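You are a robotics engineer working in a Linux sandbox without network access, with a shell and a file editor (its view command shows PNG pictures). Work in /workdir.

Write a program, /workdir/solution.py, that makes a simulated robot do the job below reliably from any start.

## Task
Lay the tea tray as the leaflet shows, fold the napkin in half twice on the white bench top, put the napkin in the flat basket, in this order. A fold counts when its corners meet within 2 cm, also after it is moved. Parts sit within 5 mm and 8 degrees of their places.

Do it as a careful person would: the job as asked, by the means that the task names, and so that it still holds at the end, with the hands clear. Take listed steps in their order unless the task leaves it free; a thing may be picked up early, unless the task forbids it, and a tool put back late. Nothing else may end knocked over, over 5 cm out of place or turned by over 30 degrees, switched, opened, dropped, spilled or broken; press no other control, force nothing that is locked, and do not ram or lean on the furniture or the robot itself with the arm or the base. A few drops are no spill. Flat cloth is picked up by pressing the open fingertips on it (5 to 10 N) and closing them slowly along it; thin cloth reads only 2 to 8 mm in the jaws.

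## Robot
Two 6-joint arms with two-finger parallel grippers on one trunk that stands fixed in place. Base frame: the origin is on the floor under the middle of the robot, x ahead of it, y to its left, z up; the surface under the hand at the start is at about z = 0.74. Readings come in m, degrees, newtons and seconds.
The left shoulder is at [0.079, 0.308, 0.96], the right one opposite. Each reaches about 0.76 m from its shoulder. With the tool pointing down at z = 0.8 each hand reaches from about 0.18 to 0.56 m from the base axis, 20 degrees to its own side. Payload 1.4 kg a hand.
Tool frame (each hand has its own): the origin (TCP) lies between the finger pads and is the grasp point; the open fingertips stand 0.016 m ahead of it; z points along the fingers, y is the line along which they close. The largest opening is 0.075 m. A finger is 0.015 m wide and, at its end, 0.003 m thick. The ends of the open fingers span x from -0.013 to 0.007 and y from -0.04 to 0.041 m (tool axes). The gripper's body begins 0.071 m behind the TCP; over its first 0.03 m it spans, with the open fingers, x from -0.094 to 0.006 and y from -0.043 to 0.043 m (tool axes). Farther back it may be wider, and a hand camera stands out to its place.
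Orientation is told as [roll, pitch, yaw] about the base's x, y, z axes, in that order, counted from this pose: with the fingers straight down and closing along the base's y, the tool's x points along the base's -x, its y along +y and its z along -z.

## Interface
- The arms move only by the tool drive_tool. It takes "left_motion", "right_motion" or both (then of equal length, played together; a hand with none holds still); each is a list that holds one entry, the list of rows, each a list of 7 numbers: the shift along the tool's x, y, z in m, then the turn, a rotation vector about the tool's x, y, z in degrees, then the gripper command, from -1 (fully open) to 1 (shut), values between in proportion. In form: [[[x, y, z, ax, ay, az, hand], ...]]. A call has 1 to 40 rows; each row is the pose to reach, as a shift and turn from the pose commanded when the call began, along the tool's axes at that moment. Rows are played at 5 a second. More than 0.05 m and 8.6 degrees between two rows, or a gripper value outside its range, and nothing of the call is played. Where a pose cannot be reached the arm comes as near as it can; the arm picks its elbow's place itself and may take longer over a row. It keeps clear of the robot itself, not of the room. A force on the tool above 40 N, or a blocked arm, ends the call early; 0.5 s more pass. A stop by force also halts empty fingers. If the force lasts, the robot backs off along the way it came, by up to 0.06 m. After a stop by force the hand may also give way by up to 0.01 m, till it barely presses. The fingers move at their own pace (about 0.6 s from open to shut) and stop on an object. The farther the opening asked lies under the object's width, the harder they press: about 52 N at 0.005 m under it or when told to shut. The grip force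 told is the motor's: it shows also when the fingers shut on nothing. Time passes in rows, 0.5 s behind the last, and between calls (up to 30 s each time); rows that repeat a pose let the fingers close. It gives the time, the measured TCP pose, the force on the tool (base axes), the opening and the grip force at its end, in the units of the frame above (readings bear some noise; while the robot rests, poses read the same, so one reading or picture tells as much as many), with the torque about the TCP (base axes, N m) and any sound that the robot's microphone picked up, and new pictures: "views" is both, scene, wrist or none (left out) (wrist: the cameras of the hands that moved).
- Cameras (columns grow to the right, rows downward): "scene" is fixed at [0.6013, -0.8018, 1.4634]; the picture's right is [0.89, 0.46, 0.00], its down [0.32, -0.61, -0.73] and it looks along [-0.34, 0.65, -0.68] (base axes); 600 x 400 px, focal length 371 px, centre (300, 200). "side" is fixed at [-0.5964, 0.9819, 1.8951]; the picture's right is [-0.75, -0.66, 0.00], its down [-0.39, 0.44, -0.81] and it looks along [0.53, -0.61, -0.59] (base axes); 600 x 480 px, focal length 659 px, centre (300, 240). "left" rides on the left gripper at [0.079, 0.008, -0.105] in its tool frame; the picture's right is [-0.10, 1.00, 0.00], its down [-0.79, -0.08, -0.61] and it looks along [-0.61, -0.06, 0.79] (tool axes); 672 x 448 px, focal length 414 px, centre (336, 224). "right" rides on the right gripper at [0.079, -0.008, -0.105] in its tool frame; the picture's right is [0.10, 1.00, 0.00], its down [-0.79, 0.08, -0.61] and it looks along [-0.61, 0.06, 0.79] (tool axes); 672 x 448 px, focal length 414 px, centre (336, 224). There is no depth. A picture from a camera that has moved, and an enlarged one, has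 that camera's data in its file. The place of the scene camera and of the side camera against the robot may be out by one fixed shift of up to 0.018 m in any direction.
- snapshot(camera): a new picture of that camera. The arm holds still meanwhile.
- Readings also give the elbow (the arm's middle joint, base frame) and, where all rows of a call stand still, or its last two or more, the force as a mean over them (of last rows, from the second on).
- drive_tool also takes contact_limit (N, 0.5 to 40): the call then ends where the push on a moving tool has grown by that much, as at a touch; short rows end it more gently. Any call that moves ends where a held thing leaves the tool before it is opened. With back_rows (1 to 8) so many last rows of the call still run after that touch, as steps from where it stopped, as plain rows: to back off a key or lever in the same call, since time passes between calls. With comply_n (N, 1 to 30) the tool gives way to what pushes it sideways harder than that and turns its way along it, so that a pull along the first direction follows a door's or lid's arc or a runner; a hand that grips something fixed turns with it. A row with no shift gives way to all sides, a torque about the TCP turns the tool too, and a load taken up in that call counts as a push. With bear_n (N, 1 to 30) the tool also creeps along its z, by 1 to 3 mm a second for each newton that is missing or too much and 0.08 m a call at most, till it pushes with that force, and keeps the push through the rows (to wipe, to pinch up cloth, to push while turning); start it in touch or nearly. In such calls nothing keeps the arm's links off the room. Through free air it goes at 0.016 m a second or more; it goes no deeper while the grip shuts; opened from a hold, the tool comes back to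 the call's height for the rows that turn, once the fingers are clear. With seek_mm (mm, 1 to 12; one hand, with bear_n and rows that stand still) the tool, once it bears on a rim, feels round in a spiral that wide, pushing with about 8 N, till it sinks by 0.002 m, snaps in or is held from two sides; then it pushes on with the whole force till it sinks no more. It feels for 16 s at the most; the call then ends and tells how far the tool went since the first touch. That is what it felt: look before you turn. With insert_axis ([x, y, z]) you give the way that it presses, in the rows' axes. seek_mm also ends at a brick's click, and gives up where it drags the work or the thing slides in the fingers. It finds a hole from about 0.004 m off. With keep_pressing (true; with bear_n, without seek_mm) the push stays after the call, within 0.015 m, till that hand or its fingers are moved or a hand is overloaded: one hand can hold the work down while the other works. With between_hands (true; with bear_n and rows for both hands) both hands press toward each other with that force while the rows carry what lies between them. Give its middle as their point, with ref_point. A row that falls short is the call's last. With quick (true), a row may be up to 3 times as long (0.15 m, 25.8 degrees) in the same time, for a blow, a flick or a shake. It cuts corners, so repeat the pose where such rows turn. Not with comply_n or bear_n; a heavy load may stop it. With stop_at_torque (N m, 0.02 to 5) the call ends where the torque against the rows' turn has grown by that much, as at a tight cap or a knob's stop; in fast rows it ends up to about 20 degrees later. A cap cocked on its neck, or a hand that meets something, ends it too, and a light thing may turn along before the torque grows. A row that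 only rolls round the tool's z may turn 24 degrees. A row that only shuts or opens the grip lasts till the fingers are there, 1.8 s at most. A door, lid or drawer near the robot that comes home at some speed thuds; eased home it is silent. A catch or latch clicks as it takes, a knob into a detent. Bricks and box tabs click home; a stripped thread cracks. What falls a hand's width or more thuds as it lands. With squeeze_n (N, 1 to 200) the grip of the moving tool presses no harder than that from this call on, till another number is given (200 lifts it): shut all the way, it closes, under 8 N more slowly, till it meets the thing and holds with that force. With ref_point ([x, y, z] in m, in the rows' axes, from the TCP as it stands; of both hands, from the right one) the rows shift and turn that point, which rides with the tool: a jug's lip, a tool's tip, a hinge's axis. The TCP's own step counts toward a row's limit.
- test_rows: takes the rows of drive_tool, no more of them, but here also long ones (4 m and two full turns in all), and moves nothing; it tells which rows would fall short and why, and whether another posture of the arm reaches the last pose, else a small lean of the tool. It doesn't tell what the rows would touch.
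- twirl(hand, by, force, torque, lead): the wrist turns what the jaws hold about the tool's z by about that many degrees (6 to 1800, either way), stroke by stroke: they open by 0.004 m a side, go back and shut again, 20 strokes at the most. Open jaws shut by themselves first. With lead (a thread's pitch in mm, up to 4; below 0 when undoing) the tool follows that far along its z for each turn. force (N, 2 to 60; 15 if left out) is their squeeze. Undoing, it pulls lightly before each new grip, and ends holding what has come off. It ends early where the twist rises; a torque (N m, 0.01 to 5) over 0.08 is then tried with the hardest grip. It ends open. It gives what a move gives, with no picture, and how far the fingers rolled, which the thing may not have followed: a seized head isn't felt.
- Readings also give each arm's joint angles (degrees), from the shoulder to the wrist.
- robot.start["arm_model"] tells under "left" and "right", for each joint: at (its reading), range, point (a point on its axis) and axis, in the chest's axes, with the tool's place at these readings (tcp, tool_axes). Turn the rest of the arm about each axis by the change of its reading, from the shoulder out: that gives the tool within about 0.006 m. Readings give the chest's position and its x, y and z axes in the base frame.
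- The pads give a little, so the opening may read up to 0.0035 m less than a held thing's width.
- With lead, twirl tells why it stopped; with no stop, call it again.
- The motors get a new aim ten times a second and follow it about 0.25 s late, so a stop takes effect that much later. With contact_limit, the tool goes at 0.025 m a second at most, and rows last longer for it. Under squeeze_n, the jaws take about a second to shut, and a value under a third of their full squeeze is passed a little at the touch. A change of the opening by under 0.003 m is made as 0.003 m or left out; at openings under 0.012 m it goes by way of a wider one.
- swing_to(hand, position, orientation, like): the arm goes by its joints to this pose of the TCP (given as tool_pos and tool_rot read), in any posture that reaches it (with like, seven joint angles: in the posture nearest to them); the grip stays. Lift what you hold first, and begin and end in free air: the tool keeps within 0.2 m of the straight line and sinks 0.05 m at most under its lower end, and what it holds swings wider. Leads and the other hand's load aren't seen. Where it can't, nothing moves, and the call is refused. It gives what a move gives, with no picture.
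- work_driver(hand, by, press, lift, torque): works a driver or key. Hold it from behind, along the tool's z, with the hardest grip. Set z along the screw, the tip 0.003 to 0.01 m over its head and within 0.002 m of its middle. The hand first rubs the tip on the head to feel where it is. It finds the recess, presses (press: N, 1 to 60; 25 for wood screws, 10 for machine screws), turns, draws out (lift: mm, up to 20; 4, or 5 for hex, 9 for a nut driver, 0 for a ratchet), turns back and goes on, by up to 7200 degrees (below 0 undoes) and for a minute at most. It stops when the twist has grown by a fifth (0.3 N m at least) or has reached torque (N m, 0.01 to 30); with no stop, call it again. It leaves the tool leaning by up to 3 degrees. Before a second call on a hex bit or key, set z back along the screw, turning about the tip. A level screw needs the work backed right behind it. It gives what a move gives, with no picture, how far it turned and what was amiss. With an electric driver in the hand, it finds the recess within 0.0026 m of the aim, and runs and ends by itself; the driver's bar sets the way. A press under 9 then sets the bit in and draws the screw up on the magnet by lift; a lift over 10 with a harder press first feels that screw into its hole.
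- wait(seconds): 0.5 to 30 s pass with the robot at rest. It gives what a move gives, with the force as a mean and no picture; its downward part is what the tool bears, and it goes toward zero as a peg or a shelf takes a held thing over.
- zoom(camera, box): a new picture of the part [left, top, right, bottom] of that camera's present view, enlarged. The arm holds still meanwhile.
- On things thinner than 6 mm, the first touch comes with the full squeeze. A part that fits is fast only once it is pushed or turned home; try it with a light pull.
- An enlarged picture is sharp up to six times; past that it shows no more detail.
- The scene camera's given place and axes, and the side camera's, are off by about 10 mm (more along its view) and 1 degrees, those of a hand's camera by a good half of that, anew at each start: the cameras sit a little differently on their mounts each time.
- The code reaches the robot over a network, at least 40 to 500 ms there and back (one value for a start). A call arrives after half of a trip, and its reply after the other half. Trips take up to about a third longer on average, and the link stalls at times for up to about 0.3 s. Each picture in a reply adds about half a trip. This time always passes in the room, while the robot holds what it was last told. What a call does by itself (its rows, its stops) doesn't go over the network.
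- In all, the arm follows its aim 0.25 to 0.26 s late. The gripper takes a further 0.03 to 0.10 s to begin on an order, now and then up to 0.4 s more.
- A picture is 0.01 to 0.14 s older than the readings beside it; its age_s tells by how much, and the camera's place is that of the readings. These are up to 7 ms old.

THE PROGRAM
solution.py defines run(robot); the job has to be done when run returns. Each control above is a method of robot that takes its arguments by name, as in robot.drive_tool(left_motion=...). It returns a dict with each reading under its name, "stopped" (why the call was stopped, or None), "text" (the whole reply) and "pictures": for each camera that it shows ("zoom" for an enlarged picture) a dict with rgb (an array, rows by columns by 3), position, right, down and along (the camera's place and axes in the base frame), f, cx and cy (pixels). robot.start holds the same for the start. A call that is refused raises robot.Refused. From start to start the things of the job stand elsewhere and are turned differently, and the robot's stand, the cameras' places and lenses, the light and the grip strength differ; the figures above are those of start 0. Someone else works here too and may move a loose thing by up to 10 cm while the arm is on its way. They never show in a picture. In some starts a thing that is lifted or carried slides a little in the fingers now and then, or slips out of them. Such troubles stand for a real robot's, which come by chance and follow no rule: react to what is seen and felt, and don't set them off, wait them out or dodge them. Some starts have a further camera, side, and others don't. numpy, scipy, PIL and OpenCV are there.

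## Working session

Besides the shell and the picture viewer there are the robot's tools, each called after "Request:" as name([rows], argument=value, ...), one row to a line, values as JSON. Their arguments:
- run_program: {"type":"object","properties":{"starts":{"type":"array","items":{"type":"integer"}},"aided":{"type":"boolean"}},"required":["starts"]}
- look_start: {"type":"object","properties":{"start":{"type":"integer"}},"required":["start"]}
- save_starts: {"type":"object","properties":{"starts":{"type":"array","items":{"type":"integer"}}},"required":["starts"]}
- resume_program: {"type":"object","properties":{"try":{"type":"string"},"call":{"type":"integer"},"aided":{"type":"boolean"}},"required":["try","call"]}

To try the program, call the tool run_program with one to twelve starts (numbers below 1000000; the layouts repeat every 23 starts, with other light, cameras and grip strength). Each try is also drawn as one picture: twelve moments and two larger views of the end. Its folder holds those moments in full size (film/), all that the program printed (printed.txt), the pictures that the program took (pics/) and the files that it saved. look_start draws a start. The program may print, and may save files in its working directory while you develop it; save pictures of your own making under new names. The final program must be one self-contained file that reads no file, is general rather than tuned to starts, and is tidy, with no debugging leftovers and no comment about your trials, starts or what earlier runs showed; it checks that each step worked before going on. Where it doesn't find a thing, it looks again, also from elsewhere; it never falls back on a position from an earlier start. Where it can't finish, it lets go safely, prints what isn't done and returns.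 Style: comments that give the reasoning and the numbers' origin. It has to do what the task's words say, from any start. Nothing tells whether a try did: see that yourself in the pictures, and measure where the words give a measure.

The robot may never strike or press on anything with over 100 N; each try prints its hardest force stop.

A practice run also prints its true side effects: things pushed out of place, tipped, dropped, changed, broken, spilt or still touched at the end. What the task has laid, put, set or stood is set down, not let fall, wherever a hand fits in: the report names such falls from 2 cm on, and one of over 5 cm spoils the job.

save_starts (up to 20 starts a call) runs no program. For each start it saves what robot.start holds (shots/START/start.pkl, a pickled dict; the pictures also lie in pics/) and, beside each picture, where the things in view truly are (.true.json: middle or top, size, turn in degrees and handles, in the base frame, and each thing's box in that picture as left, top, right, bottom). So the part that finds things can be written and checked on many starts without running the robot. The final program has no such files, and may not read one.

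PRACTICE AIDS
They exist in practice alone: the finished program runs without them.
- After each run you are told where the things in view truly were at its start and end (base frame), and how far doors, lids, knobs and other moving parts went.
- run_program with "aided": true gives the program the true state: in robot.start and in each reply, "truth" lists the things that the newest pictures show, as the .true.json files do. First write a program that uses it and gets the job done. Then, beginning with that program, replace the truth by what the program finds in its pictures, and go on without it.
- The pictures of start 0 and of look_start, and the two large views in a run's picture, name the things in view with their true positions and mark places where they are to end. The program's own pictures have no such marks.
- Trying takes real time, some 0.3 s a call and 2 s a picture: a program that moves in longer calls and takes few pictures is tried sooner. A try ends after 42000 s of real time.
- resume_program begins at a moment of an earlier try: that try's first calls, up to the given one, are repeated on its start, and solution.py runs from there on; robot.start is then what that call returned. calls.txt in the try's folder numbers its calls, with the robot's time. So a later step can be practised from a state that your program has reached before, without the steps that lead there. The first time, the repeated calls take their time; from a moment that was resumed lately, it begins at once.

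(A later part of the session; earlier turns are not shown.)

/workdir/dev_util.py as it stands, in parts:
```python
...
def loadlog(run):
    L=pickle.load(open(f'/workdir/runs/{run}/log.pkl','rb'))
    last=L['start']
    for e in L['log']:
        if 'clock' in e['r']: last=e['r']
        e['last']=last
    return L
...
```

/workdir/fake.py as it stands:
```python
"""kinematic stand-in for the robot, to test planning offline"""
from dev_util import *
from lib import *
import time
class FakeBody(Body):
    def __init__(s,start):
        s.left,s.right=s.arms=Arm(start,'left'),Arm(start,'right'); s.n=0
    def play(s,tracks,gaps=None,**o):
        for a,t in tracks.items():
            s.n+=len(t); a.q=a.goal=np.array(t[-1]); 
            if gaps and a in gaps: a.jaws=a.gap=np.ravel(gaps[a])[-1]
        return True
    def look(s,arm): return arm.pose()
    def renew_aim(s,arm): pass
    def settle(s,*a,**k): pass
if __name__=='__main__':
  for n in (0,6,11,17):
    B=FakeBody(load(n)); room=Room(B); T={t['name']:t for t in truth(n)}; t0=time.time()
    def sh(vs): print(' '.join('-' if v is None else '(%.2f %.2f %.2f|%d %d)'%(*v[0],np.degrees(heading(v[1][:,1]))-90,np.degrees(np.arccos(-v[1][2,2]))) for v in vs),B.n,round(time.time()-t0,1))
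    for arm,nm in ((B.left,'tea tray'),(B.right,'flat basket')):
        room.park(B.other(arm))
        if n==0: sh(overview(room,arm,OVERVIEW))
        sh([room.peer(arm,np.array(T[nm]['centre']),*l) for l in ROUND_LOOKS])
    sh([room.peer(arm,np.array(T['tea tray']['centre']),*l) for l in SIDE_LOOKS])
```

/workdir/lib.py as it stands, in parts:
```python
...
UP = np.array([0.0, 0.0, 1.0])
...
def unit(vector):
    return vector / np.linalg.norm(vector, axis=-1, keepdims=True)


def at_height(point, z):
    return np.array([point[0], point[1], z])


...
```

```bash
cd /workdir && cat > t67.py <<'E'
import sys
from fake import *
for run,side in [a.split(':') for a in sys.argv[1:]]:
    L=loadlog(run); log=[e for e in L['log'] if e['call']=='drive_tool']; a,b=(0,3) if side=='l' else (1,2); S={'l':'left','r':'right'}[side]
    k=next(i for i,e in enumerate(log) if e['args'].get('squeeze_n')==30 and 'left_motion' in e['args'] and 'right_motion' in e['args'])
    T=lambda e:[t for t in e['r']['truth'] if t['name']=='napkin'][0]; N=lambda e:np.array(T(e)['own_corners'])*1e3
    j=next(i for i in range(k+3,len(log)) if log[i]['r']['left_finger_gap']>.012); H=N(log[min(j+1,len(log)-1)]); v=H[0]+H[3]-H[1]-H[2]; v[2]=0; v=unit(v); u=np.cross(v,UP); print(run,side)
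    for e in log[k+1:j+2]:
        C=N(e); tcp=np.array(e['r'][S+'_tool_pos'])*1e3; F=np.c_[u,v,UP]
        print('   n',e['n'],'rows',len(e['args'].get(S+'_motion',[[]])[0]),'tcp z %d'%(tcp[2]-740),'bot',((C[a]-at_height(tcp,740))@F).round(),'top',((C[b]-at_height(tcp,740))@F).round(),'d %d'%((C[b]-C[a])@u),'gap %.1f'%(e['r'][S+'_finger_gap']*1e3),(e['r']['stopped'] or '')[:50])
E
python3 t67.py 034_start103:r 035_start108:r 036_start103:r 033_start100:l 036_start14:r 037_start108:r 037_start6:l
```

```text
034_start103 r
   n 13 rows 3 tcp z 17 bot [-115.  -52.    1.] top [140. -18.   1.] d 255 gap 2.0 
   n 14 rows 3 tcp z 18 bot [-115.  -52.    1.] top [140. -18.   1.] d 255 gap 2.0 
   n 15 rows 4 tcp z 25 bot [-116.  -52.    1.] top [140. -18.   1.] d 255 gap 2.0 
   n 16 rows 27 tcp z 169 bot [ 11. -28.  16.] top [ 20. -31.  17.] d 8 gap 2.0 
   n 17 rows 6 tcp z 169 bot [  8. -28.  16.] top [ 18. -32.  17.] d 10 gap 2.0 
   n 18 rows 25 tcp z 30 bot [115. -34.   1.] top [137. -34.   1.] d 21 gap 2.0 
   n 19 rows 1 tcp z 26 bot [112. -32.   1.] top [137. -34.   1.] d 24 gap 2.0 
   n 20 rows 5 tcp z 23 bot [129. -33.   1.] top [151. -39.   1.] d 21 gap 39.8 
   n 21 rows 6 tcp z 72 bot [128. -34.   1.] top [149. -39.   1.] d 21 gap 39.8 
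035_start108 r
   n 11 rows 3 tcp z 16 bot [-124.  -21.    2.] top [132. -23.   1.] d 256 gap 1.9 
   n 12 rows 3 tcp z 17 bot [-124.  -22.    2.] top [132. -23.   1.] d 256 gap 1.9 
   n 13 rows 4 tcp z 29 bot [-126.  -22.    2.] top [131. -24.   1.] d 257 gap 1.8 
   n 14 rows 25 tcp z 165 bot [-21. -24.  21.] top [-17. -27.  22.] d 4 gap 1.8 
   n 15 rows 6 tcp z 165 bot [-22. -24.  21.] top [-17. -26.  22.] d 5 gap 1.8 
   n 16 rows 25 tcp z 31 bot [111. -22.   1.] top [124. -24.   1.] d 13 gap 1.8 
   n 17 rows 2 tcp z 25 bot [105. -23.   1.] top [127. -23.   1.] d 21 gap 1.8 
   n 18 rows 5 tcp z 22 bot [124. -23.   1.] top [146. -24.   1.] d 22 gap 39.9 
   n 19 rows 8 tcp z 35 bot [150. -23.   1.] top [172. -24.   1.] d 22 gap 39.9 
036_start103 r
   n 13 rows 3 tcp z 20 bot [-122.  -33.    1.] top [136. -26.   1.] d 258 gap 2.0 
   n 14 rows 3 tcp z 22 bot [-122.  -34.    1.] top [136. -27.   1.] d 258 gap 2.0 
   n 15 rows 4 tcp z 30 bot [-125.  -32.    1.] top [137. -24.   1.] d 262 gap 2.0 
   n 16 rows 27 tcp z 174 bot [ 16. -19.  17.] top [ 19. -30.  18.] d 2 gap 2.0 
   n 17 rows 6 tcp z 173 bot [  4. -20.  16.] top [  7. -30.  18.] d 2 gap 2.0 
   n 18 rows 28 tcp z 38 bot [131. -31.   1.] top [148. -41.   1.] d 16 gap 2.0 
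   n 19 rows 2 tcp z 32 bot [121. -35.   1.] top [146. -40.   1.] d 25 gap 2.0 
   n 20 rows 2 tcp z 33 bot [114. -35.   1.] top [143. -38.   1.] d 29 gap 16.0 
   n 21 rows 6 tcp z 66 bot [137. -24.   1.] top [166. -27.   1.] d 29 gap 16.0 
033_start100 l
   n 13 rows 3 tcp z 16 bot [-129.    0.    3.] top [116.  47.   1.] d 244 gap 2.0 
   n 14 rows 3 tcp z 16 bot [-129.    0.    3.] top [115.  47.   1.] d 244 gap 2.0 
   n 15 rows 4 tcp z 25 bot [-134.    1.    2.] top [114.  47.   1.] d 248 gap 2.0 
   n 16 rows 27 tcp z 154 bot [17. 24. 10.] top [25. 13. 17.] d 7 gap 2.0 
   n 17 rows 6 tcp z 153 bot [15. 23. 10.] top [24. 13. 17.] d 8 gap 2.0 
   n 18 rows 25 tcp z 27 bot [101.  31.   1.] top [120.  19.   1.] d 18 gap 2.0 
   n 19 rows 1 tcp z 22 bot [97. 30.  1.] top [126.  16.   1.] d 28 gap 2.0 
   n 20 rows 5 tcp z 20 bot [111.  27.   1.] top [141.  13.   1.] d 30 gap 40.0 
   n 21 rows 6 tcp z 70 bot [110.  29.   1.] top [140.  14.   1.] d 30 gap 40.0 
036_start14 r
   n 13 rows 3 tcp z 25 bot [-98. -50.   1.] top [124. -29.   1.] d 222 gap 2.0 
   n 14 rows 3 tcp z 26 bot [-98. -51.   1.] top [124. -30.   1.] d 222 gap 2.0 
   n 15 rows 4 tcp z 36 bot [-107.    0.    1.] top [126. -30.   1.] d 233 gap 2.0 
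   n 16 rows 29 tcp z 173 bot [-19. -21.  28.] top [-11. -33.  11.] d 8 gap 2.0 
   n 17 rows 6 tcp z 172 bot [-15. -17.  37.] top [ -2. -36.  18.] d 13 gap 2.0 
   n 18 rows 27 tcp z 44 bot [115.  -1.   1.] top [151. -38.   1.] d 36 gap 1.7 
   n 19 rows 2 tcp z 40 bot [115.  -0.   1.] top [152. -37.   1.] d 36 gap 1.7 
   n 20 rows 2 tcp z 45 bot [106.   3.   1.] top [144. -35.   1.] d 38 gap 15.6 
   n 21 rows 6 tcp z 75 bot [126.  12.   1.] top [164. -32.   1.] d 38 gap 15.6 
037_start108 r
   n 13 rows 3 tcp z 16 bot [-126.   17.    1.] top [119. -61.   1.] d 244 gap 1.9 
   n 14 rows 3 tcp z 17 bot [-126.   16.    1.] top [119. -63.   1.] d 244 gap 1.8 
   n 15 rows 4 tcp z 27 bot [-128.   17.    1.] top [119. -62.   1.] d 246 gap 1.8 
   n 16 rows 27 tcp z 164 bot [ 18. -21.  16.] top [ 54. -21.  24.] d 35 gap 1.8 
   n 17 rows 6 tcp z 164 bot [ 12. -21.  15.] top [ 22. -26.  20.] d 9 gap 1.8 
   n 18 rows 28 tcp z 29 bot [136. -22.   1.] top [143. -24.   2.] d 6 gap 1.8 
   n 19 rows 2 tcp z 24 bot [137. -22.   1.] top [145. -24.   2.] d 7 gap 1.8 
   n 20 rows 2 tcp z 32 bot [128. -21.   1.] top [135. -23.   1.] d 6 gap 16.2 
   n 21 rows 6 tcp z 63 bot [150. -15.   1.] top [157. -17.   2.] d 6 gap 16.2 
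037_start6 l
   n 12 rows 3 tcp z 16 bot [-98.  92.   2.] top [116. -47.   1.] d 213 gap 1.6 
   n 13 rows 3 tcp z 17 bot [-99.  91.   2.] top [114. -48.   1.] d 213 gap 1.6 
   n 14 rows 4 tcp z 29 bot [-96.  96.   2.] top [107. -30.   1.] d 203 gap 1.6 
   n 15 rows 31 tcp z 165 bot [19. 30. 17.] top [34. 10. 41.] d 15 gap 1.6 
   n 16 rows 6 tcp z 165 bot [14. 29. 17.] top [31.  9. 39.] d 16 gap 1.6 
   n 17 rows 28 tcp z 26 bot [132.  34.   1.] top [120.  25.   2.] d -11 gap 1.6 
   n 18 rows 2 tcp z 22 bot [132.  32.   1.] top [120.  25.   2.] d -12 gap 1.6 
   n 19 rows 2 tcp z 27 bot [130.  32.   1.] top [118.  25.   2.] d -11 gap 16.2 
   n 20 rows 6 tcp z 60 bot [153.  32.   1.] top [140.  25.   2.] d -13 gap 16.2 
```

```bash
cd /workdir && cat > t68.py <<'E'
from dev_util import *
import glob
for d in sorted(glob.glob('runs/0[0-3][0-9]_start*')):
    try: L=loadlog(d[5:])
    except Exception: continue
    last={}
    for e in L['log']:
        r=e['r']
        for t in r.get('truth',[]):
            if t['name'] in('flat basket','tea tray'):
                c=np.array(t['centre']); 
                if t['name'] in last and np.linalg.norm(c-last[t['name']][0])>.008:
                    p=last[t['name']][1]; c0=last[t['name']][0]
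                    print(d[5:],t['name'],'n',p['n'],e['n'],'t %.0f %.0f'%(p['last'].get('clock',0),e['last'].get('clock',0)),'by',((c-c0)*1e3).round(),'dist',*['%s %d>%d z%d'%(s[0],np.linalg.norm(np.array(p['last'][s+'_tool_pos'])-c0)*1e3,np.linalg.norm(np.array(e['last'][s+'_tool_pos'])-c0)*1e3,e['last'][s+'_tool_pos'][2]*1e3-740) for s in('left','right')])
                last[t['name']]=(c,e)
E
python3 t68.py
```

```text
010_start3 flat basket n 66 67 t 88 90 by [ 0. 10.  0.] dist l 975>975 z304 r 137>137 z43
010_start3 flat basket n 72 73 t 95 96 by [ -5. -15.   0.] dist l 966>966 z304 r 133>131 z23
031_start103 flat basket n 40 41 t 87 89 by [ 0.  4. 16.] dist l 191>191 z74 r 150>153 z52
031_start103 flat basket n 41 42 t 89 90 by [ -1.  -7. -16.] dist l 183>183 z74 r 146>142 z54
033_start102 tea tray n 58 59 t 118 122 by [27. 90.  0.] dist l 215>336 z273 r 965>965 z287
035_start100 flat basket n 85 86 t 182 184 by [ 4. 23.  0.] dist l 908>908 z281 r 121>124 z40
035_start100 flat basket n 86 87 t 184 186 by [2. 8. 0.] dist l 887>887 z281 r 101>102 z37
035_start100 flat basket n 94 95 t 196 198 by [ -2. -20.   0.] dist l 879>879 z281 r 100>101 z35
035_start103 flat basket n 86 87 t 186 188 by [ 2. 18.  0.] dist l 884>884 z278 r 124>123 z24
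035_start103 flat basket n 89 90 t 190 192 by [  2. -16.  16.] dist l 865>865 z278 r 105>91 z54
035_start103 flat basket n 91 92 t 192 196 by [-24. -22.  10.] dist l 876>876 z278 r 98>74 z73
035_start103 flat basket n 93 94 t 196 200 by [  -7. -145.  -20.] dist l 893>893 z278 r 94>68 z40
035_start111 flat basket n 75 76 t 165 166 by [18.  8.  0.] dist l 932>932 z277 r 132>132 z55
035_start19 flat basket n 93 94 t 173 175 by [-3. 34. 22.] dist l 932>933 z276 r 123>134 z39
035_start19 flat basket n 94 95 t 175 177 by [-12.   7. -22.] dist l 894>894 z276 r 98>100 z30
035_start19 flat basket n 103 104 t 188 190 by [ -5. -18.   0.] dist l 896>896 z276 r 88>89 z24
035_start19 flat basket n 104 105 t 190 192 by [  4. -16.   0.] dist l 913>913 z276 r 71>107 z52
036_start104 flat basket n 38 39 t 81 83 by [7. 9. 0.] dist l 297>297 z112 r 182>229 z39
036_start109 flat basket n 38 39 t 100 102 by [14. 25.  0.] dist l 279>279 z123 r 185>223 z43
036_start111 flat basket n 42 43 t 84 87 by [ 7. 17.  0.] dist l 257>258 z115 r 169>204 z45
036_start2 flat basket n 36 37 t 83 85 by [11. 12.  0.] dist l 280>280 z108 r 186>227 z46
```

```bash
cd /workdir && sed -n 1,98p src/40_shapes.py | grep -n "" | sed -n 1,98p | cut -d: -f2- && sed -n 1,60p src/45_parts.py
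```

```text
# ---------------------------------------------------------------- the parts' shapes

class Lathe:
    """A solid of revolution: (radius, height) corners from the bottom up, about an axis in the part's frame."""

    def __init__(self, corners, origin=(0, 0, 0), axis=UP):
        corners = np.array(corners, float)
        self.corners = np.vstack([[0, corners[0, 1]], corners, [0, corners[-1, 1]]])
        self.normals = unit(np.diff(self.corners, axis=0))[:, ::-1] * [1, -1]
        self.origin, axis = np.array(origin, float), unit(np.array(axis, float))
        sideways = unit(np.cross([0.6, 0.8, 0.0], axis))
        self.axes = np.array([sideways, np.cross(axis, sideways), axis]).T

    def at(self, radius, height, angles):
        ring = np.stack(np.broadcast_arrays(radius * np.cos(angles), radius * np.sin(angles), height), axis=-1)
        return ring @ self.axes.T

    def contour(self, eye, spacing):
        """Points where the surface turns away from the eye, with the edge's direction and the outward normal."""
        eye = self.axes.T @ (eye - self.origin)
        distance, toward = np.hypot(eye[0], eye[1]) + 1e-9, heading(eye)
        found = []
        for i, (out, up) in enumerate(self.normals):
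            (r0, z0), (r1, z1) = self.corners[i:i + 2]
            cosine = (out * r0 - up * (eye[2] - z0)) / (out * distance + 1e-12)
            if abs(cosine) < 1:
                count = max(1, int(round(np.hypot(r1 - r0, z1 - z0) / spacing)))
                t = np.tile((np.arange(count) + 0.5) / count, 2)
                angles = toward + np.repeat([1, -1], count) * np.arccos(cosine)
                found.append((self.at(r0 + t * (r1 - r0), z0 + t * (z1 - z0), angles),
                              self.at(r1 - r0, z1 - z0, angles), self.at(out, up, angles)))
            if i:
                angles = np.linspace(0, 2 * np.pi, max(8, int(2 * np.pi * r0 / spacing)), endpoint=False)
                pair = self.normals[i - 1:i + 1]
                facing = pair[:, :1] * (distance * np.cos(angles - toward) - r0) + pair[:, 1:] * (eye[2] - z0)
                angles = angles[facing[0] * facing[1] < 0]
                found.append((self.at(r0, z0, angles), self.at(1, 0, angles + np.pi / 2),
                              self.at(*pair.sum(axis=0), angles)))
        points, ways, normals = map(np.vstack, zip(*found))
        return points + self.origin, unit(ways), normals

    def skin(self, spacing=0.005):
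        """Points spread evenly over the surface."""
        along = np.r_[0, np.cumsum(np.linalg.norm(np.diff(self.corners, axis=0), axis=1))]
        marks = np.union1d(np.arange(0, along[-1], spacing), along)
        return self.origin + np.vstack([
            self.at(radius, height, np.linspace(0, 2 * np.pi, int(2 * np.pi * radius / spacing) + 1, endpoint=False))
            for radius, height in zip(*(np.interp(marks, along, column) for column in self.corners.T))])

    def hoops(self, count=40):
        angles = np.linspace(0, 2 * np.pi, count, endpoint=False)
        return self.origin + self.at(self.corners[1:-1, :1], self.corners[1:-1, 1:], angles)


class Shape:
    """A part: its solids, and circles that show as edges inside its outline (radius, height, near half only)."""

    def __init__(self, solids, circles=()):
        self.solids, self.circles = solids, circles
        self.radius, self.height = solids[0].corners.max(axis=0)
        self.skin = np.vstack([solid.skin() for solid in solids])

    def paint(self, mask, pixels_of, value=1):
        for solid in self.solids:
            hoops = np.round(16 * (pixels_of(solid.hoops()) - 0.5)).clip(-1e6, 1e6).astype(np.int32)
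            for lower, upper in zip(hoops, hoops[1:]):
                cv2.fillConvexPoly(mask, cv2.convexHull(np.vstack([lower, upper])), value, shift=4)

    def edges(self, view, place, axes, spacing=0.003):
        """Visible edge points in the part's frame, their pixels, outward picture normals, and which are outline."""
        def pixels_of(points):
            return view.pixels(place + points @ axes.T)
        eye = axes.T @ (view.place - place)
        found = [solid.contour(eye, spacing) for solid in self.solids]
        outer = sum(len(points) for points, _, _ in found)
        for radius, height, near_half in self.circles:
            angles = np.linspace(-1, 1, int(2 * np.pi * radius / spacing), endpoint=False) * np.pi
            angles = heading(eye) + (angles[abs(angles) < 1.15] if near_half else angles)
            out = np.c_[np.cos(angles), np.sin(angles), 0 * angles]
            found.append((out * radius + height * UP, np.cross(UP, out), out))
        points, ways, outward = map(np.vstack, zip(*found))
        pixels, normals = view.edge(place + points @ axes.T, ways @ axes.T, outward @ axes.T)
        # An outline point counts only where no other bit of the part covers it.
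        low = pixels.min(axis=0) - 4
        zoom = 300 / (pixels.max(axis=0) + 4 - low).max()
        mask = np.zeros((300, 300), np.uint8)
        self.paint(mask, lambda p: (pixels_of(p) - low) * zoom)
        beyond = ((pixels - low) * zoom + 2.5 * normals).astype(int).clip(0, 299)
        outline = np.arange(len(points)) < outer
        keep = ~outline | (mask[beyond[:, 1], beyond[:, 0]] == 0)
        return points[keep], pixels[keep], normals[keep], outline[keep]


def rod(start, end, start_radius, end_radius):
    way = np.subtract(end, start)
    return Lathe([(start_radius, 0), (end_radius, np.linalg.norm(way))], start, way)


def millimetres(values):
    return np.array(values, float) / 1000


# How a part is held: the height on its axis that comes between the pads, how far ahead
# of the TCP that lies, the part's width there, and the squeeze in newtons.
Grip = namedtuple('Grip', 'height ahead width squeeze')
# Tint: the windows of red over green and of green over blue, as shares of the brightest
# channel, in which the part's colours lie once the bench is made white.
Kind = namedtuple('Kind', 'name shape tints grip')
CLAY = [((0.26, 0.75), (0.04, 0.19))]

# Profiles (radius, height) in mm, measured on the parts' outlines in enlarged pictures.
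TEAPOT = Kind('teapot', Shape(
    [Lathe(millimetres([(30.8, 0), (32.9, 6.5), (42.6, 19), (44.8, 25.2), (44.3, 42.6), (39, 50.7), (28.9, 59.3),
                        (29.3, 66)])),
     rod((0.041, 0, 0.0366), (0.085, 0, 0.053), 0.0065, 0.0113),       # handle
     rod((0, 0.042, 0.0276), (0, 0.059, 0.040), 0.0088, 0.0067),       # spout
     rod((0, 0.059, 0.040), (0, 0.0706, 0.0622), 0.0067, 0.0048)],
    [(0.0265, 0.0657, False)]), CLAY, Grip(0.063, 0.0125, 0.058, 35))
STRAINER = Kind('strainer', Shape(
    [Lathe(millimetres([(21, 1.5), (23.2, 4), (23.2, 35), (29, 35), (29, 37)]))], [(0.0203, 0.0367, False)]),
    [((-0.09, 0.012), (-0.15, -0.024))], Grip(0.036, 0.008, 0.058, 15))
# All that shows of the strainer once it hangs in the teapot.
FLANGE = STRAINER._replace(shape=Shape([Lathe(millimetres([(29, 35), (29, 37)]))], STRAINER.shape.circles))
LID = Kind('lid', Shape(
    [Lathe(millimetres([(19, 0), (19, 6.5), (29, 6.8), (29, 8.7), (18, 13), (5.5, 15), (7.5, 24), (4.8, 27)]))]),
    CLAY, Grip(0.024, 0.009, 0.015, 20))
TIN = Kind('tin', Shape(
    [Lathe(millimetres([(21.8, 0), (21.8, 53), (22.5, 53), (22.5, 67.2), (20.7, 69)]))], [(0.0226, 0.0532, True)]),
    [((0.28, 0.6), (0.16, 0.32)), ((-0.35, -0.05), (-0.6, -0.16))], Grip(0.056, 0.004, 0.045, 15))
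LABEL_HEADING, LABEL_HALF = rad(-90), rad(53)  # on the tin's wall, from 18 to 41 mm up
CUP = Kind('cup', Shape(
    [Lathe(millimetres([(19.5, 0), (21.5, 7.9), (26.6, 18.6), (28.4, 54.5), (26.5, 56.5)]))], [(0.026, 0.0563, False)]),
    [((-0.3, -0.055), (0.02, 0.22))], Grip(0.047, 0.0, 0.055, 15))


def tint_of(view, kind):
    """Per pixel, 1 for this kind of part's colour and 0 for any other."""
    if kind.name not in view.tints:
        colour = cv2.GaussianBlur(view.colour, (0, 0), 0.8)
        shares = -np.diff(colour, axis=2) / colour.max(axis=2, keepdims=True)
        view.tints[kind.name] = np.max([
            np.prod([ramp(np.minimum(shares[..., i] - low, high - shares[..., i]), -0.012, 0.012)
                     for i, (low, high) in enumerate(windows)], axis=0) for windows in kind.tints], axis=0)
    return view.tints[kind.name]


class Part:
    """A part at a pose: `place` is the middle of its foot."""

    def __init__(self, kind, place, axes=np.eye(3)):
        self.kind, self.place, self.axes = kind, np.array(place, float), axes
        self.score = 0.0

    @property
    def yaw(self):
        return heading(self.axes[:, 0])

    @property
```

```bash
cd /workdir && sed -n 30,385p src/70_tray.py
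```

```text
    return min(FULL_GAP, part.kind.grip.width + 2 * margin)


def holds(room, arm, part, pose, tilts, gap, near=(), rise=0.0):
    """The ways in which an arm can hold a part at a pose and `rise` above it, by tilt and yaw in the part's frame."""
    kept = room.parts
    room.parts = room.others(part) + [pose]
    clearance = room.gauge(arm, [pose, *near], alone=True)
    room.parts = kept
    found = {}
    for tilt, (index, yaw) in product(tilts, enumerate(YAWS)):
        axes = hand_axes(pose.yaw + yaw, rad(tilt))
        place = grip_place(pose, axes)
        there = arm.solve(place, axes)
        before = None if there is None else arm.solve(place - HOVER * axes[:, 2], axes, there)
        if before is None or rise and arm.solve(place + rise * UP, axes, there) is None:
            continue
        space = min(clearance(q, gap) for q in (there, (there + before) / 2, before))
        if space > 0.003:
            slack = min(np.minimum(q - arm.low, arm.high - q).min() for q in (there, before))
            found[tilt, index] = Hold(tilt / 30 + 150 * max(0, 0.016 - space) + 8 * max(0, 0.25 - slack)
                                      + 2 * max(0, EASY_ELBOW - there[2]) + 0.15 * abs(there[5]), axes)
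    return found


def best_hop(room, arm, part, picks, spot, tilts, turned, near=()):
    """The best way to take the part to a spot with one of these holds, or None."""
    puts = holds(room, arm, part, spot, sorted({tilt for tilt, _ in picks} & set(tilts)), open_for(part, 0.005), near, 0.05)
    hops = [Hop(pick.cost + put.cost + 0.1 * abs(turn_of(put.axes @ pick.axes.T)[2]), arm, pick.axes, spot, put.axes)
            for (tilt, yaw), pick in picks.items() for (put_tilt, put_yaw), put in puts.items()
            if tilt == put_tilt and (yaw == put_yaw or not turned)]
    return min(hops, key=lambda hop: hop.cost, default=None)


def free_spots(room, part, arm):
    """Places on the bench where a part can wait for the left hand, the handiest first."""
    spots = np.insert(grid_over([0.29, -0.16], [0.54, 0.6], 0.03).reshape(-1, 2), 2, BENCH, axis=1)
    space = np.min([np.linalg.norm((spots - other.place)[:, :2], axis=1) - other.kind.shape.radius
                    for other in room.others(part)]
                   + [(abs(thing.local(spots)[:, :2]) - half).max(axis=1)
                      for thing, half in ((room.tray, TRAY_HALF), (room.basket, BASKET_HALF))], axis=0) - part.kind.shape.radius
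    carry = np.linalg.norm(spots - part.place, axis=1)
    reach = np.array([[one.bearing(spot)[1] for one in (room.body.left, arm)] for spot in spots])
    cost = carry + 6 * np.maximum(reach - [0.42, 0.52], 0).sum(axis=1) + 10 * np.maximum(0.08 - space, 0)
    return [spots[i] for i in np.argsort(cost) if space[i] > 0.03 and carry[i] > 0.05]


def plan_hop(room, part, seat):
    """The next move of a part: to its seat if one hold serves for that, else to a spot on the way."""
    picks = {arm: holds(room, arm, part, part, TILTS, open_for(part), hosts(room, seat)) for arm in room.body.arms}
    goal = seat_pose(room, part, seat)
    hops = [best_hop(room, arm, part, picks[arm], goal, STEEP_TILTS, seat.turned, hosts(room, seat)) for arm in picks]
    hops = [hop for hop in hops if hop]
    if hops and min(hop.cost for hop in hops) < 4.5:
        return min(hops, key=lambda hop: hop.cost), True
    for arm in sorted(picks, key=lambda arm: min((hold.cost for hold in picks[arm].values()), default=np.inf)):
        for place in free_spots(room, part, arm)[:24:4] if picks[arm] else ():
            hop = best_hop(room, arm, part, picks[arm], Part(part.kind, place, about_z(part.yaw)), TILTS, False)
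            if hop:
                return hop, False
    if hops:
        return hops[0], True
    raise Trouble(f'no hand can get hold of the {part.kind.name}')


def hosts(room, seat):
    """The parts that something in this seat rests on."""
    return [part for part in room.parts if seat.host and part.kind in (TEAPOT, STRAINER)
            and apart(part.place, seat.host.place) < 0.01]


def glide(room, arm, place, axes, step=0.015, **options):
    """Move the hand in a straight line."""
    track = straight(arm, arm.goal, place, axes)
    if track is None:
        raise Trouble(f'the {arm.side} arm does not reach that far')
    room.follow(arm, track, step, **options)


def set_jaws(room, arm, gap, **options):
    room.body.play({arm: [arm.goal] * 2}, {arm: gap}, **options)


def as_seen(room, part):
    """What shows of a part, and the parts that may hide it: on the teapot just its top, which nothing hides."""
    if part.place[2] < TRAY_FLOOR + 0.015:
        return part, room.others(part)
    return Part(FLANGE if part.kind is STRAINER else part.kind, part.place, part.axes), []


def look_at(room, view, part, shift, height):
    """Correct a standing part's place by a fresh picture; False if it is not about there."""
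    shown, others = as_seen(room, part)
    seen = shown.fitted(view, standing(part.kind, shift, height), others, reach=shift)
    if seen.score < 0.7:
        found = search_parts(part.kind, view, part.place - 0.045, part.place + 0.045, part.place[2], others)
        seen = max(found + [seen], key=lambda one: one.score)
    trace('look', part.kind.name, round(seen.score, 2), ((seen.place - part.place) * 1e3).round(1))
    if seen.score < 0.5:
        return False
    if part.kind is TIN:
        seen.axes = part.axes
        room.label_known &= apart(seen.place, part.place) < 0.012
        room.note_label(seen, view, others)
    part.become(seen)
    return True


def find_again(room, part):
    """Look for a part: where it should be, then round that place, then all over the bench and the tray."""
    room.unknown = 0.08
    try:
        near = looks_at(room, part.middle, (0, 45, -45), 5, 0.3)
        views = list(islice(near, 1))
        if views and look_at(room, views[0], part, 0.012, 0.004):
            return
        room.label_known &= part.kind is not TIN
        levels = (*WORK_AREA, BENCH), (room.tray.place - 0.16, room.tray.place + 0.16, TRAY_FLOOR)
        for looks in (None, OVERVIEW[:4], OVERVIEW[4:]):
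            views += looks_everywhere(room, looks) if looks else near
            found = [one for level in levels for one in agreed_parts(part.kind, views, *level, room.others(part))]
            if found and max(one.score for one in found) > 0.55:
                part.become(max(found, key=lambda one: one.score))
                return
    finally:
        room.unknown = 0.0
    raise Trouble(f'the {part.kind.name} is not to be seen')


def find_label(room, tin):
    """Look at the tin from its sides till an edge of the label is seen."""
    if not room.label_known:
        for view in looks_at(room, tin.middle, (60, -60, 0, 100, -100), 20, 0.24):
            seek_label(room, tin, view)
            if room.label_known:
                break


def pick_up(room, part, hop):
    """Take a part and lift it a little; False if it turns out to stand elsewhere."""
    arm, axes, gap, planned = hop.arm, hop.pick_axes, open_for(part), part.place
    room.park(room.body.other(arm))
    hover = arm.solve(grip_place(part, axes) - HOVER * axes[:, 2], axes)
    if hover is None or not room.go(arm, hover, gap, [part]):
        raise Trouble(f'no clear way to the {part.kind.name}')
    if not look_at(room, room.body.look(arm), part, 0.012, 0.004):
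        raise Trouble(f'the {part.kind.name} is not where it was')
    if apart(part.place, planned) > 0.025:
        return False
    glide(room, arm, grip_place(part, axes) - 0.035 * axes[:, 2], axes)
    room.body.settle([arm], 0.0015, 2)
    planned = part.place
    if not look_at(room, room.body.look(arm), part, 0.006, 0.003) or apart(part.place, planned) > 0.01:
        raise Trouble(f'the {part.kind.name} is not where it was')
    glide(room, arm, grip_place(part, axes), axes, 0.006)
    room.body.settle([arm], 0.001, 3)
    set_jaws(room, arm, 0.0, squeeze_n=part.kind.grip.squeeze)
    place, axes = arm.pose()
    trace('grip', part.kind.name, arm.gap, ((place - grip_place(part, axes)) * 1e3).round(1))
    # The jaws have drawn the part to their middle.
    part.place = part.place + axes[:, 1] * (axes[:, 1] @ (place - grip_place(part, axes)))
    arm.load, arm.held = part, ((part.place - place) @ axes, axes.T @ part.axes)
    arm.way_back = hop._replace(spot=copy(part), put_axes=hop.pick_axes)
    check_grip(arm)
    room.follow(arm, lifted(arm, arm.goal, place[2] + Seat().hover), 0.012)
    return True


def check_grip(arm):
    """The pads give by up to 3.5 mm, so the opening reads that much under the width."""
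    if not -0.007 < arm.gap - arm.load.kind.grip.width < 0.003:
        raise Trouble(f'the {arm.load.kind.name} is not in the fingers')


def carried(arm, q=None):
    place, axes = arm.pose(q)
    return Part(arm.load.kind, place + axes @ arm.held[0], axes @ arm.held[1])


def look_at_load(room, arm):
    """Measure how the part sits in the fingers, as it may have slid; gives the picture."""
    check_grip(arm)
    view, expected = room.body.look(arm), carried(arm)
    leeway = IN_HAND * [1, 1, 1, 1, 1, 1 if expected.kind is TEAPOT else 0.02]
    frame = about_z(heading(arm.pose()[1][:, 1]) - np.pi / 2)
    seen = expected.fitted(view, leeway, reach=0.004, frame=frame)
    if seen.score < 0.8:
        seen = max(seen, expected.fitted(view, 3 * leeway, reach=0.012, frame=frame), key=lambda one: one.score)
    trace('load', round(seen.score, 2), ((seen.place - expected.place) * 1e3).round(1),
          np.degrees(turn_of(seen.axes @ expected.axes.T)).round(1))
    if seen.score > 0.45:
        if seen.kind is TIN:
            room.note_label(seen, view)
        place, axes = arm.pose(view.q)
        arm.held = (seen.place - place) @ axes, axes.T @ seen.axes
    arm.load.become(carried(arm))
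    return view


def hand_for(arm, place, axes, yaw=None):
    """The tool pose, near these axes, that has the held part upright at a place (and facing `yaw`)."""
    lean = np.cross(axes @ arm.held[1][:, 2], UP)
    axes = turn(lean) @ axes
    if yaw is not None:
        axes = about_z(wrapped(yaw - heading(axes @ arm.held[1][:, 0]))) @ axes
    return place - axes @ arm.held[0], axes


def seat_in(room, view, part, seat):
    """Where this picture shows the seat, which takes the arm's remaining error out; None if it does not tell."""
    if seat.host:
        covers = [Part(FLANGE, other.place) for other in hosts(room, seat) if other.kind is STRAINER and other is not part]
        seen = seat.host.fitted(view, standing(TEAPOT, 0.005, 0.0015), [part, *covers], reach=0.005)
        trace('host', round(seen.score, 2), ((seen.place - seat.host.place) * 1e3).round(1))
        return seen.place + seat.offset if seen.score > 0.3 else None
    try:
        seen = room.tray.sight(view.without(room.parts), np.array([0.005, 0.005, 0.0015, 0.005, 0.005, 0.008])).seen
    except Trouble as trouble:
        trace('ring', trouble)
        return None
    place = view.place + view.axes @ seen.axes.T @ (room.tray.local(room.tray.ring(seat.ring)) - seen.place)
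    trace('ring', ((place - room.tray.ring(seat.ring)) * 1e3).round(1))
    return place


def put_down(room, part, hop, seat):
    """Carry the held part low over the bench to a spot, or to its seat, and set it down there."""
    arm, place, axes = hop.arm, hop.spot.place, hop.put_axes
    yaw = hop.spot.yaw if seat and seat.turned else None
    hover, drop = (seat.hover, seat.drop) if seat else (Seat().hover, 0.0)
    look_at_load(room, arm)
    goal = arm.solve(*hand_for(arm, place + hover * UP, axes, yaw))
    track = None if goal is None else room.route(arm, goal, arm.gap)
    if not track:
        raise Trouble(f'no clear way for the {part.kind.name}')
    room.follow(arm, track, CARRY_STEP)
    # Over a seat the hand looks, comes nearer, and looks again.
    for height in (hover - 0.007 if seat.host else 0.010,) * 2 if seat else (0.010,):
        view = look_at_load(room, arm)
        seen = seat and seat_in(room, view, part, seat)
        place = place if seen is None else seen
        glide(room, arm, *hand_for(arm, place + height * UP, axes, yaw))
        room.body.settle([arm], 0.0008, 3)
    trace('before', ((carried(arm).place - place) * 1e3).round(1))
    # The joints' friction leads the hand astray on the way down, so it is set right once more just short of the end.
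    glide(room, arm, *hand_for(arm, place + (drop + 0.004) * UP, axes, yaw), 0.005)
    room.body.settle([arm], 0.0008, 2)
    glide(room, arm, *hand_for(arm, place + drop * UP, axes, yaw), 0.004)
    trace('down', ((carried(arm).place - place) * 1e3).round(1), arm.force)
    release(room, arm, hop.spot.place[2])


def release(room, arm, level):
    """Open the fingers a little and draw them off the part, which then stands on that level."""
    part, (place, axes) = arm.load, arm.pose(arm.goal)
    part.become(Part(part.kind, at_height(carried(arm).place, level), about_z(carried(arm).yaw)))
    set_jaws(room, arm, open_for(part, 0.005))
    arm.load = None
    glide(room, arm, place - HOVER * axes[:, 2], axes)


def sits_right(room, part, seat, views, strict):
    """Check a part in its seat by the first of these pictures that shows both."""
    for view in views:
        goal = seat_in(room, view, part, seat)
        if goal is not None:
            break
    else:
        raise Trouble(f'the place of the {part.kind.name} is not to be seen')
    shown, others = as_seen(room, part)
    lean = 0.04 if seat.host else 1e-3
    seen = Part(shown.kind, goal, part.axes).fitted(
        view, np.array([0.005, 0.005, 0.001, lean, lean, 0.1 if part.kind is TEAPOT else 1e-3]), others, reach=0.005)
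    if seen.score < 0.4:
        trace('CHECK', part.kind.name, round(seen.score, 2))
        raise Trouble(f'the {part.kind.name} is not in its place')
    part.become(Part(part.kind, seat_pose(room, part, seat).place + seen.place - goal, about_z(seen.yaw)))
    if part.kind is TIN:
        room.label_known = False
        seek_label(room, part, view)
        find_label(room, part)
    off, lean = apart(seen.place, goal), np.degrees(np.arccos(min(1.0, seen.axes[2, 2])))
    askew = abs(np.degrees(wrapped(part.yaw - room.tray.yaw))) * seat.turned
    trace('CHECK', part.kind.name, round(seen.score, 2), ((seen.place - goal) * 1e3).round(1), round(lean, 1), round(askew, 1))
    # The task allows 5 mm and 8 degrees. The teapot's neck centres what lies level in it.
    return max(off / 0.005, lean / 8, askew / 8) < (0.65 if strict and not seat.host else 0.9)


def put_back(room, arm):
    """Return a held part to where it was taken from or, failing that, set it down where it is."""
    try:
        put_down(room, arm.load, arm.way_back, None)
    except Trouble:
        if arm.load:
            foot, (place, axes) = carried(arm).place, arm.pose()
            level = TRAY_FLOOR if (abs(room.tray.local(foot)[:2]) < TRAY_HALF).all() else BENCH
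            with suppress(Trouble):
                if arm.gap > 0.5 * arm.load.kind.grip.width:
                    glide(room, arm, place - (foot[2] - level) * UP, axes, 0.005, contact_limit=18)
            release(room, arm, level)


def back_off(room):
    """After trouble: set down what is still held, and draw both hands up."""
    for arm in room.body.arms:
        room.body.renew_aim(arm)
        if arm.load:
            put_back(room, arm)
        room.follow(arm, lifted(arm, arm.goal, BENCH + 0.13), 0.02)


def bring(room, part, seat):
    """Move a part to its seat, hop by hop, till a picture shows it sitting right."""
    seatings, troubles, lost, views = 0, 0, False, []
    for _ in range(14):
        try:
            if lost:
                back_off(room)
                find_again(room, part)
            lost = False
            if np.linalg.norm(part.place - seat_pose(room, part, seat).place) < 0.012:
                seatings += 1
                if sits_right(room, part, seat, chain(views, looks_at(room, part.middle, (0, 50, -50), 0, 0.24)), seatings < 3):
                    return
            if part.kind is TIN:
                find_label(room, part)
            hop, final = plan_hop(room, part, seat)
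            trace('HOP', part.kind.name, hop.arm.side, final, round(hop.cost, 1), hop.spot.place.round(3),
                  [(int(np.degrees(heading(a[:, 1]))) - 90, int(np.degrees(np.arccos(-a[2, 2])) + .5)) for a in (hop.pick_axes, hop.put_axes)])
            views = []
            if pick_up(room, part, hop):
                put_down(room, part, hop, seat if final else None)
                views = [room.body.look(hop.arm)] if final else []
        except Trouble as trouble:
            print(f'Trying again: {trouble}.')
            troubles, lost, views = troubles + 1, True, []
            if troubles > 5:
                break
    raise Trouble(f'the {part.kind.name} could not be put in its place')


def lay_tray(room):
    """The leaflet's steps: teapot, strainer, lid, tin, and the three cups."""
    teapot, tin, *cups, lid, strainer = room.parts
    bring(room, teapot, Seat(0, turned=True))
    # The flange (35 mm up) rests on the neck (66 mm); the fingertips reach 8 mm below it.
    bring(room, strainer, Seat(host=teapot, offset=0.031 * UP, hover=0.046, drop=0.009))
    # The lid's rim (6.5 mm up) rests on the flange's top (37 mm).
    bring(room, lid, Seat(host=teapot, offset=strainer.place - teapot.place + 0.0305 * UP, hover=0.02))
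    bring(room, tin, Seat(1, turned=True))
    # From the left to the right, so that no cup has to be carried over another.
    cups.sort(key=lambda cup: -cup.place[1])
    for cup, ring in zip(cups, sorted((2, 3, 4), key=lambda ring: -room.tray.ring(ring)[1])):
        bring(room, cup, Seat(ring))
```

```bash
cd /workdir && ls && wc -l src/*.py exp/*.py | tail -70 && cat build.sh mk.sh dr.sh
```

```text
build.sh
cal1.py
cal2.py
cal3.py
cal4.py
caldata.pkl
caldata2.pkl
crop.py
dev_util.py
dr.sh
dry.py
exp
fake.py
fing.pkl
fing.py
fr.py
lay.py
leaf.pkl
lib.py
mk.sh
pics
runs
seq.py
sh.py
shapes.pkl
shapeviews.pkl
shots
show.py
shp.py
shpfit.py
shut.py
solution.py
src
start0
stops.py
sv.py
t1.py
t10.py
t11.py
t12.py
t13.py
t14.py
t15.py
t16.py
t17.py
t18.py
t19.py
t2.py
t20.py
t21.py
t22.py
t23.py
t24.py
t25.py
t26.py
t27.py
t28.py
t29.py
t3.py
t30.py
t31.py
t32.py
t33.py
t34.py
t35.py
t36.py
t4.py
t40.py
t41.py
t42.py
t43.py
t44.py
t45.py
t46.py
t47.py
t48.py
t49.py
t5.py
t50.py
t51.py
t52.py
t53.py
t54.py
t55.py
t56.py
t57.py
t58.py
t59.py
t6.py
t60.py
t61.py
t62.py
t63.py
t64.py
t65.py
t66.py
t67.py
t68.py
t7.py
t8.py
t9.py
tr.sh
v
    73 src/10_geometry.py
   147 src/20_arm.py
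   103 src/25_body.py
   120 src/30_view.py
   243 src/35_calibrate.py
    98 src/40_shapes.py
   225 src/45_parts.py
    40 src/47_leaflet.py
   209 src/50_room.py
   113 src/60_survey.py
   385 src/70_tray.py
   144 src/80_napkin.py
    24 exp/a.py
    24 exp/b.py
    55 exp/base.py
    47 exp/c.py
     1 exp/cals.py
    16 exp/carry.py
    40 exp/common.py
    19 exp/d.py
    26 exp/devlog.py
    30 exp/e.py
    22 exp/f.py
   115 exp/fold.py
    11 exp/g.py
   111 exp/grip.py
    87 exp/h.py
   106 exp/i.py
    39 exp/j.py
    87 exp/k.py
    25 exp/kin.py
    11 exp/l.py
    98 exp/m.py
    58 exp/n.py
    30 exp/nap.py
    78 exp/o.py
    25 exp/p.py
   117 exp/pinch.py
    64 exp/q.py
    78 exp/r.py
    59 exp/s.py
   125 exp/t.py
    56 exp/tools.py
    84 exp/u.py
    12 exp/v.py
    45 exp/w.py
    62 exp/x.py
    98 exp/y.py
   106 exp/z.py
   111 exp/za.py
  4102 total
#!/bin/bash
cd /workdir
if [ -z "$1" ]; then cat src/*.py > solution.py; else cat src/*.py exp/devlog.py "$@" > solution.py; fi
cat src/*.py > lib.py
python3 -c "import ast;ast.parse(open('solution.py').read())"; date
#!/bin/sh
cd /workdir; cat src/*.py exp/devlog.py exp/cals.py exp/nap.py "$@" > solution.py
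#!/bin/bash
(timeout ${T:-400} python3 dry.py $1 > /tmp/d1 2>&1 &  timeout ${T:-400} python3 dry.py $2 > /tmp/d2 2>&1; wait); cat /tmp/d1 /tmp/d2 | cut -c1-330
```

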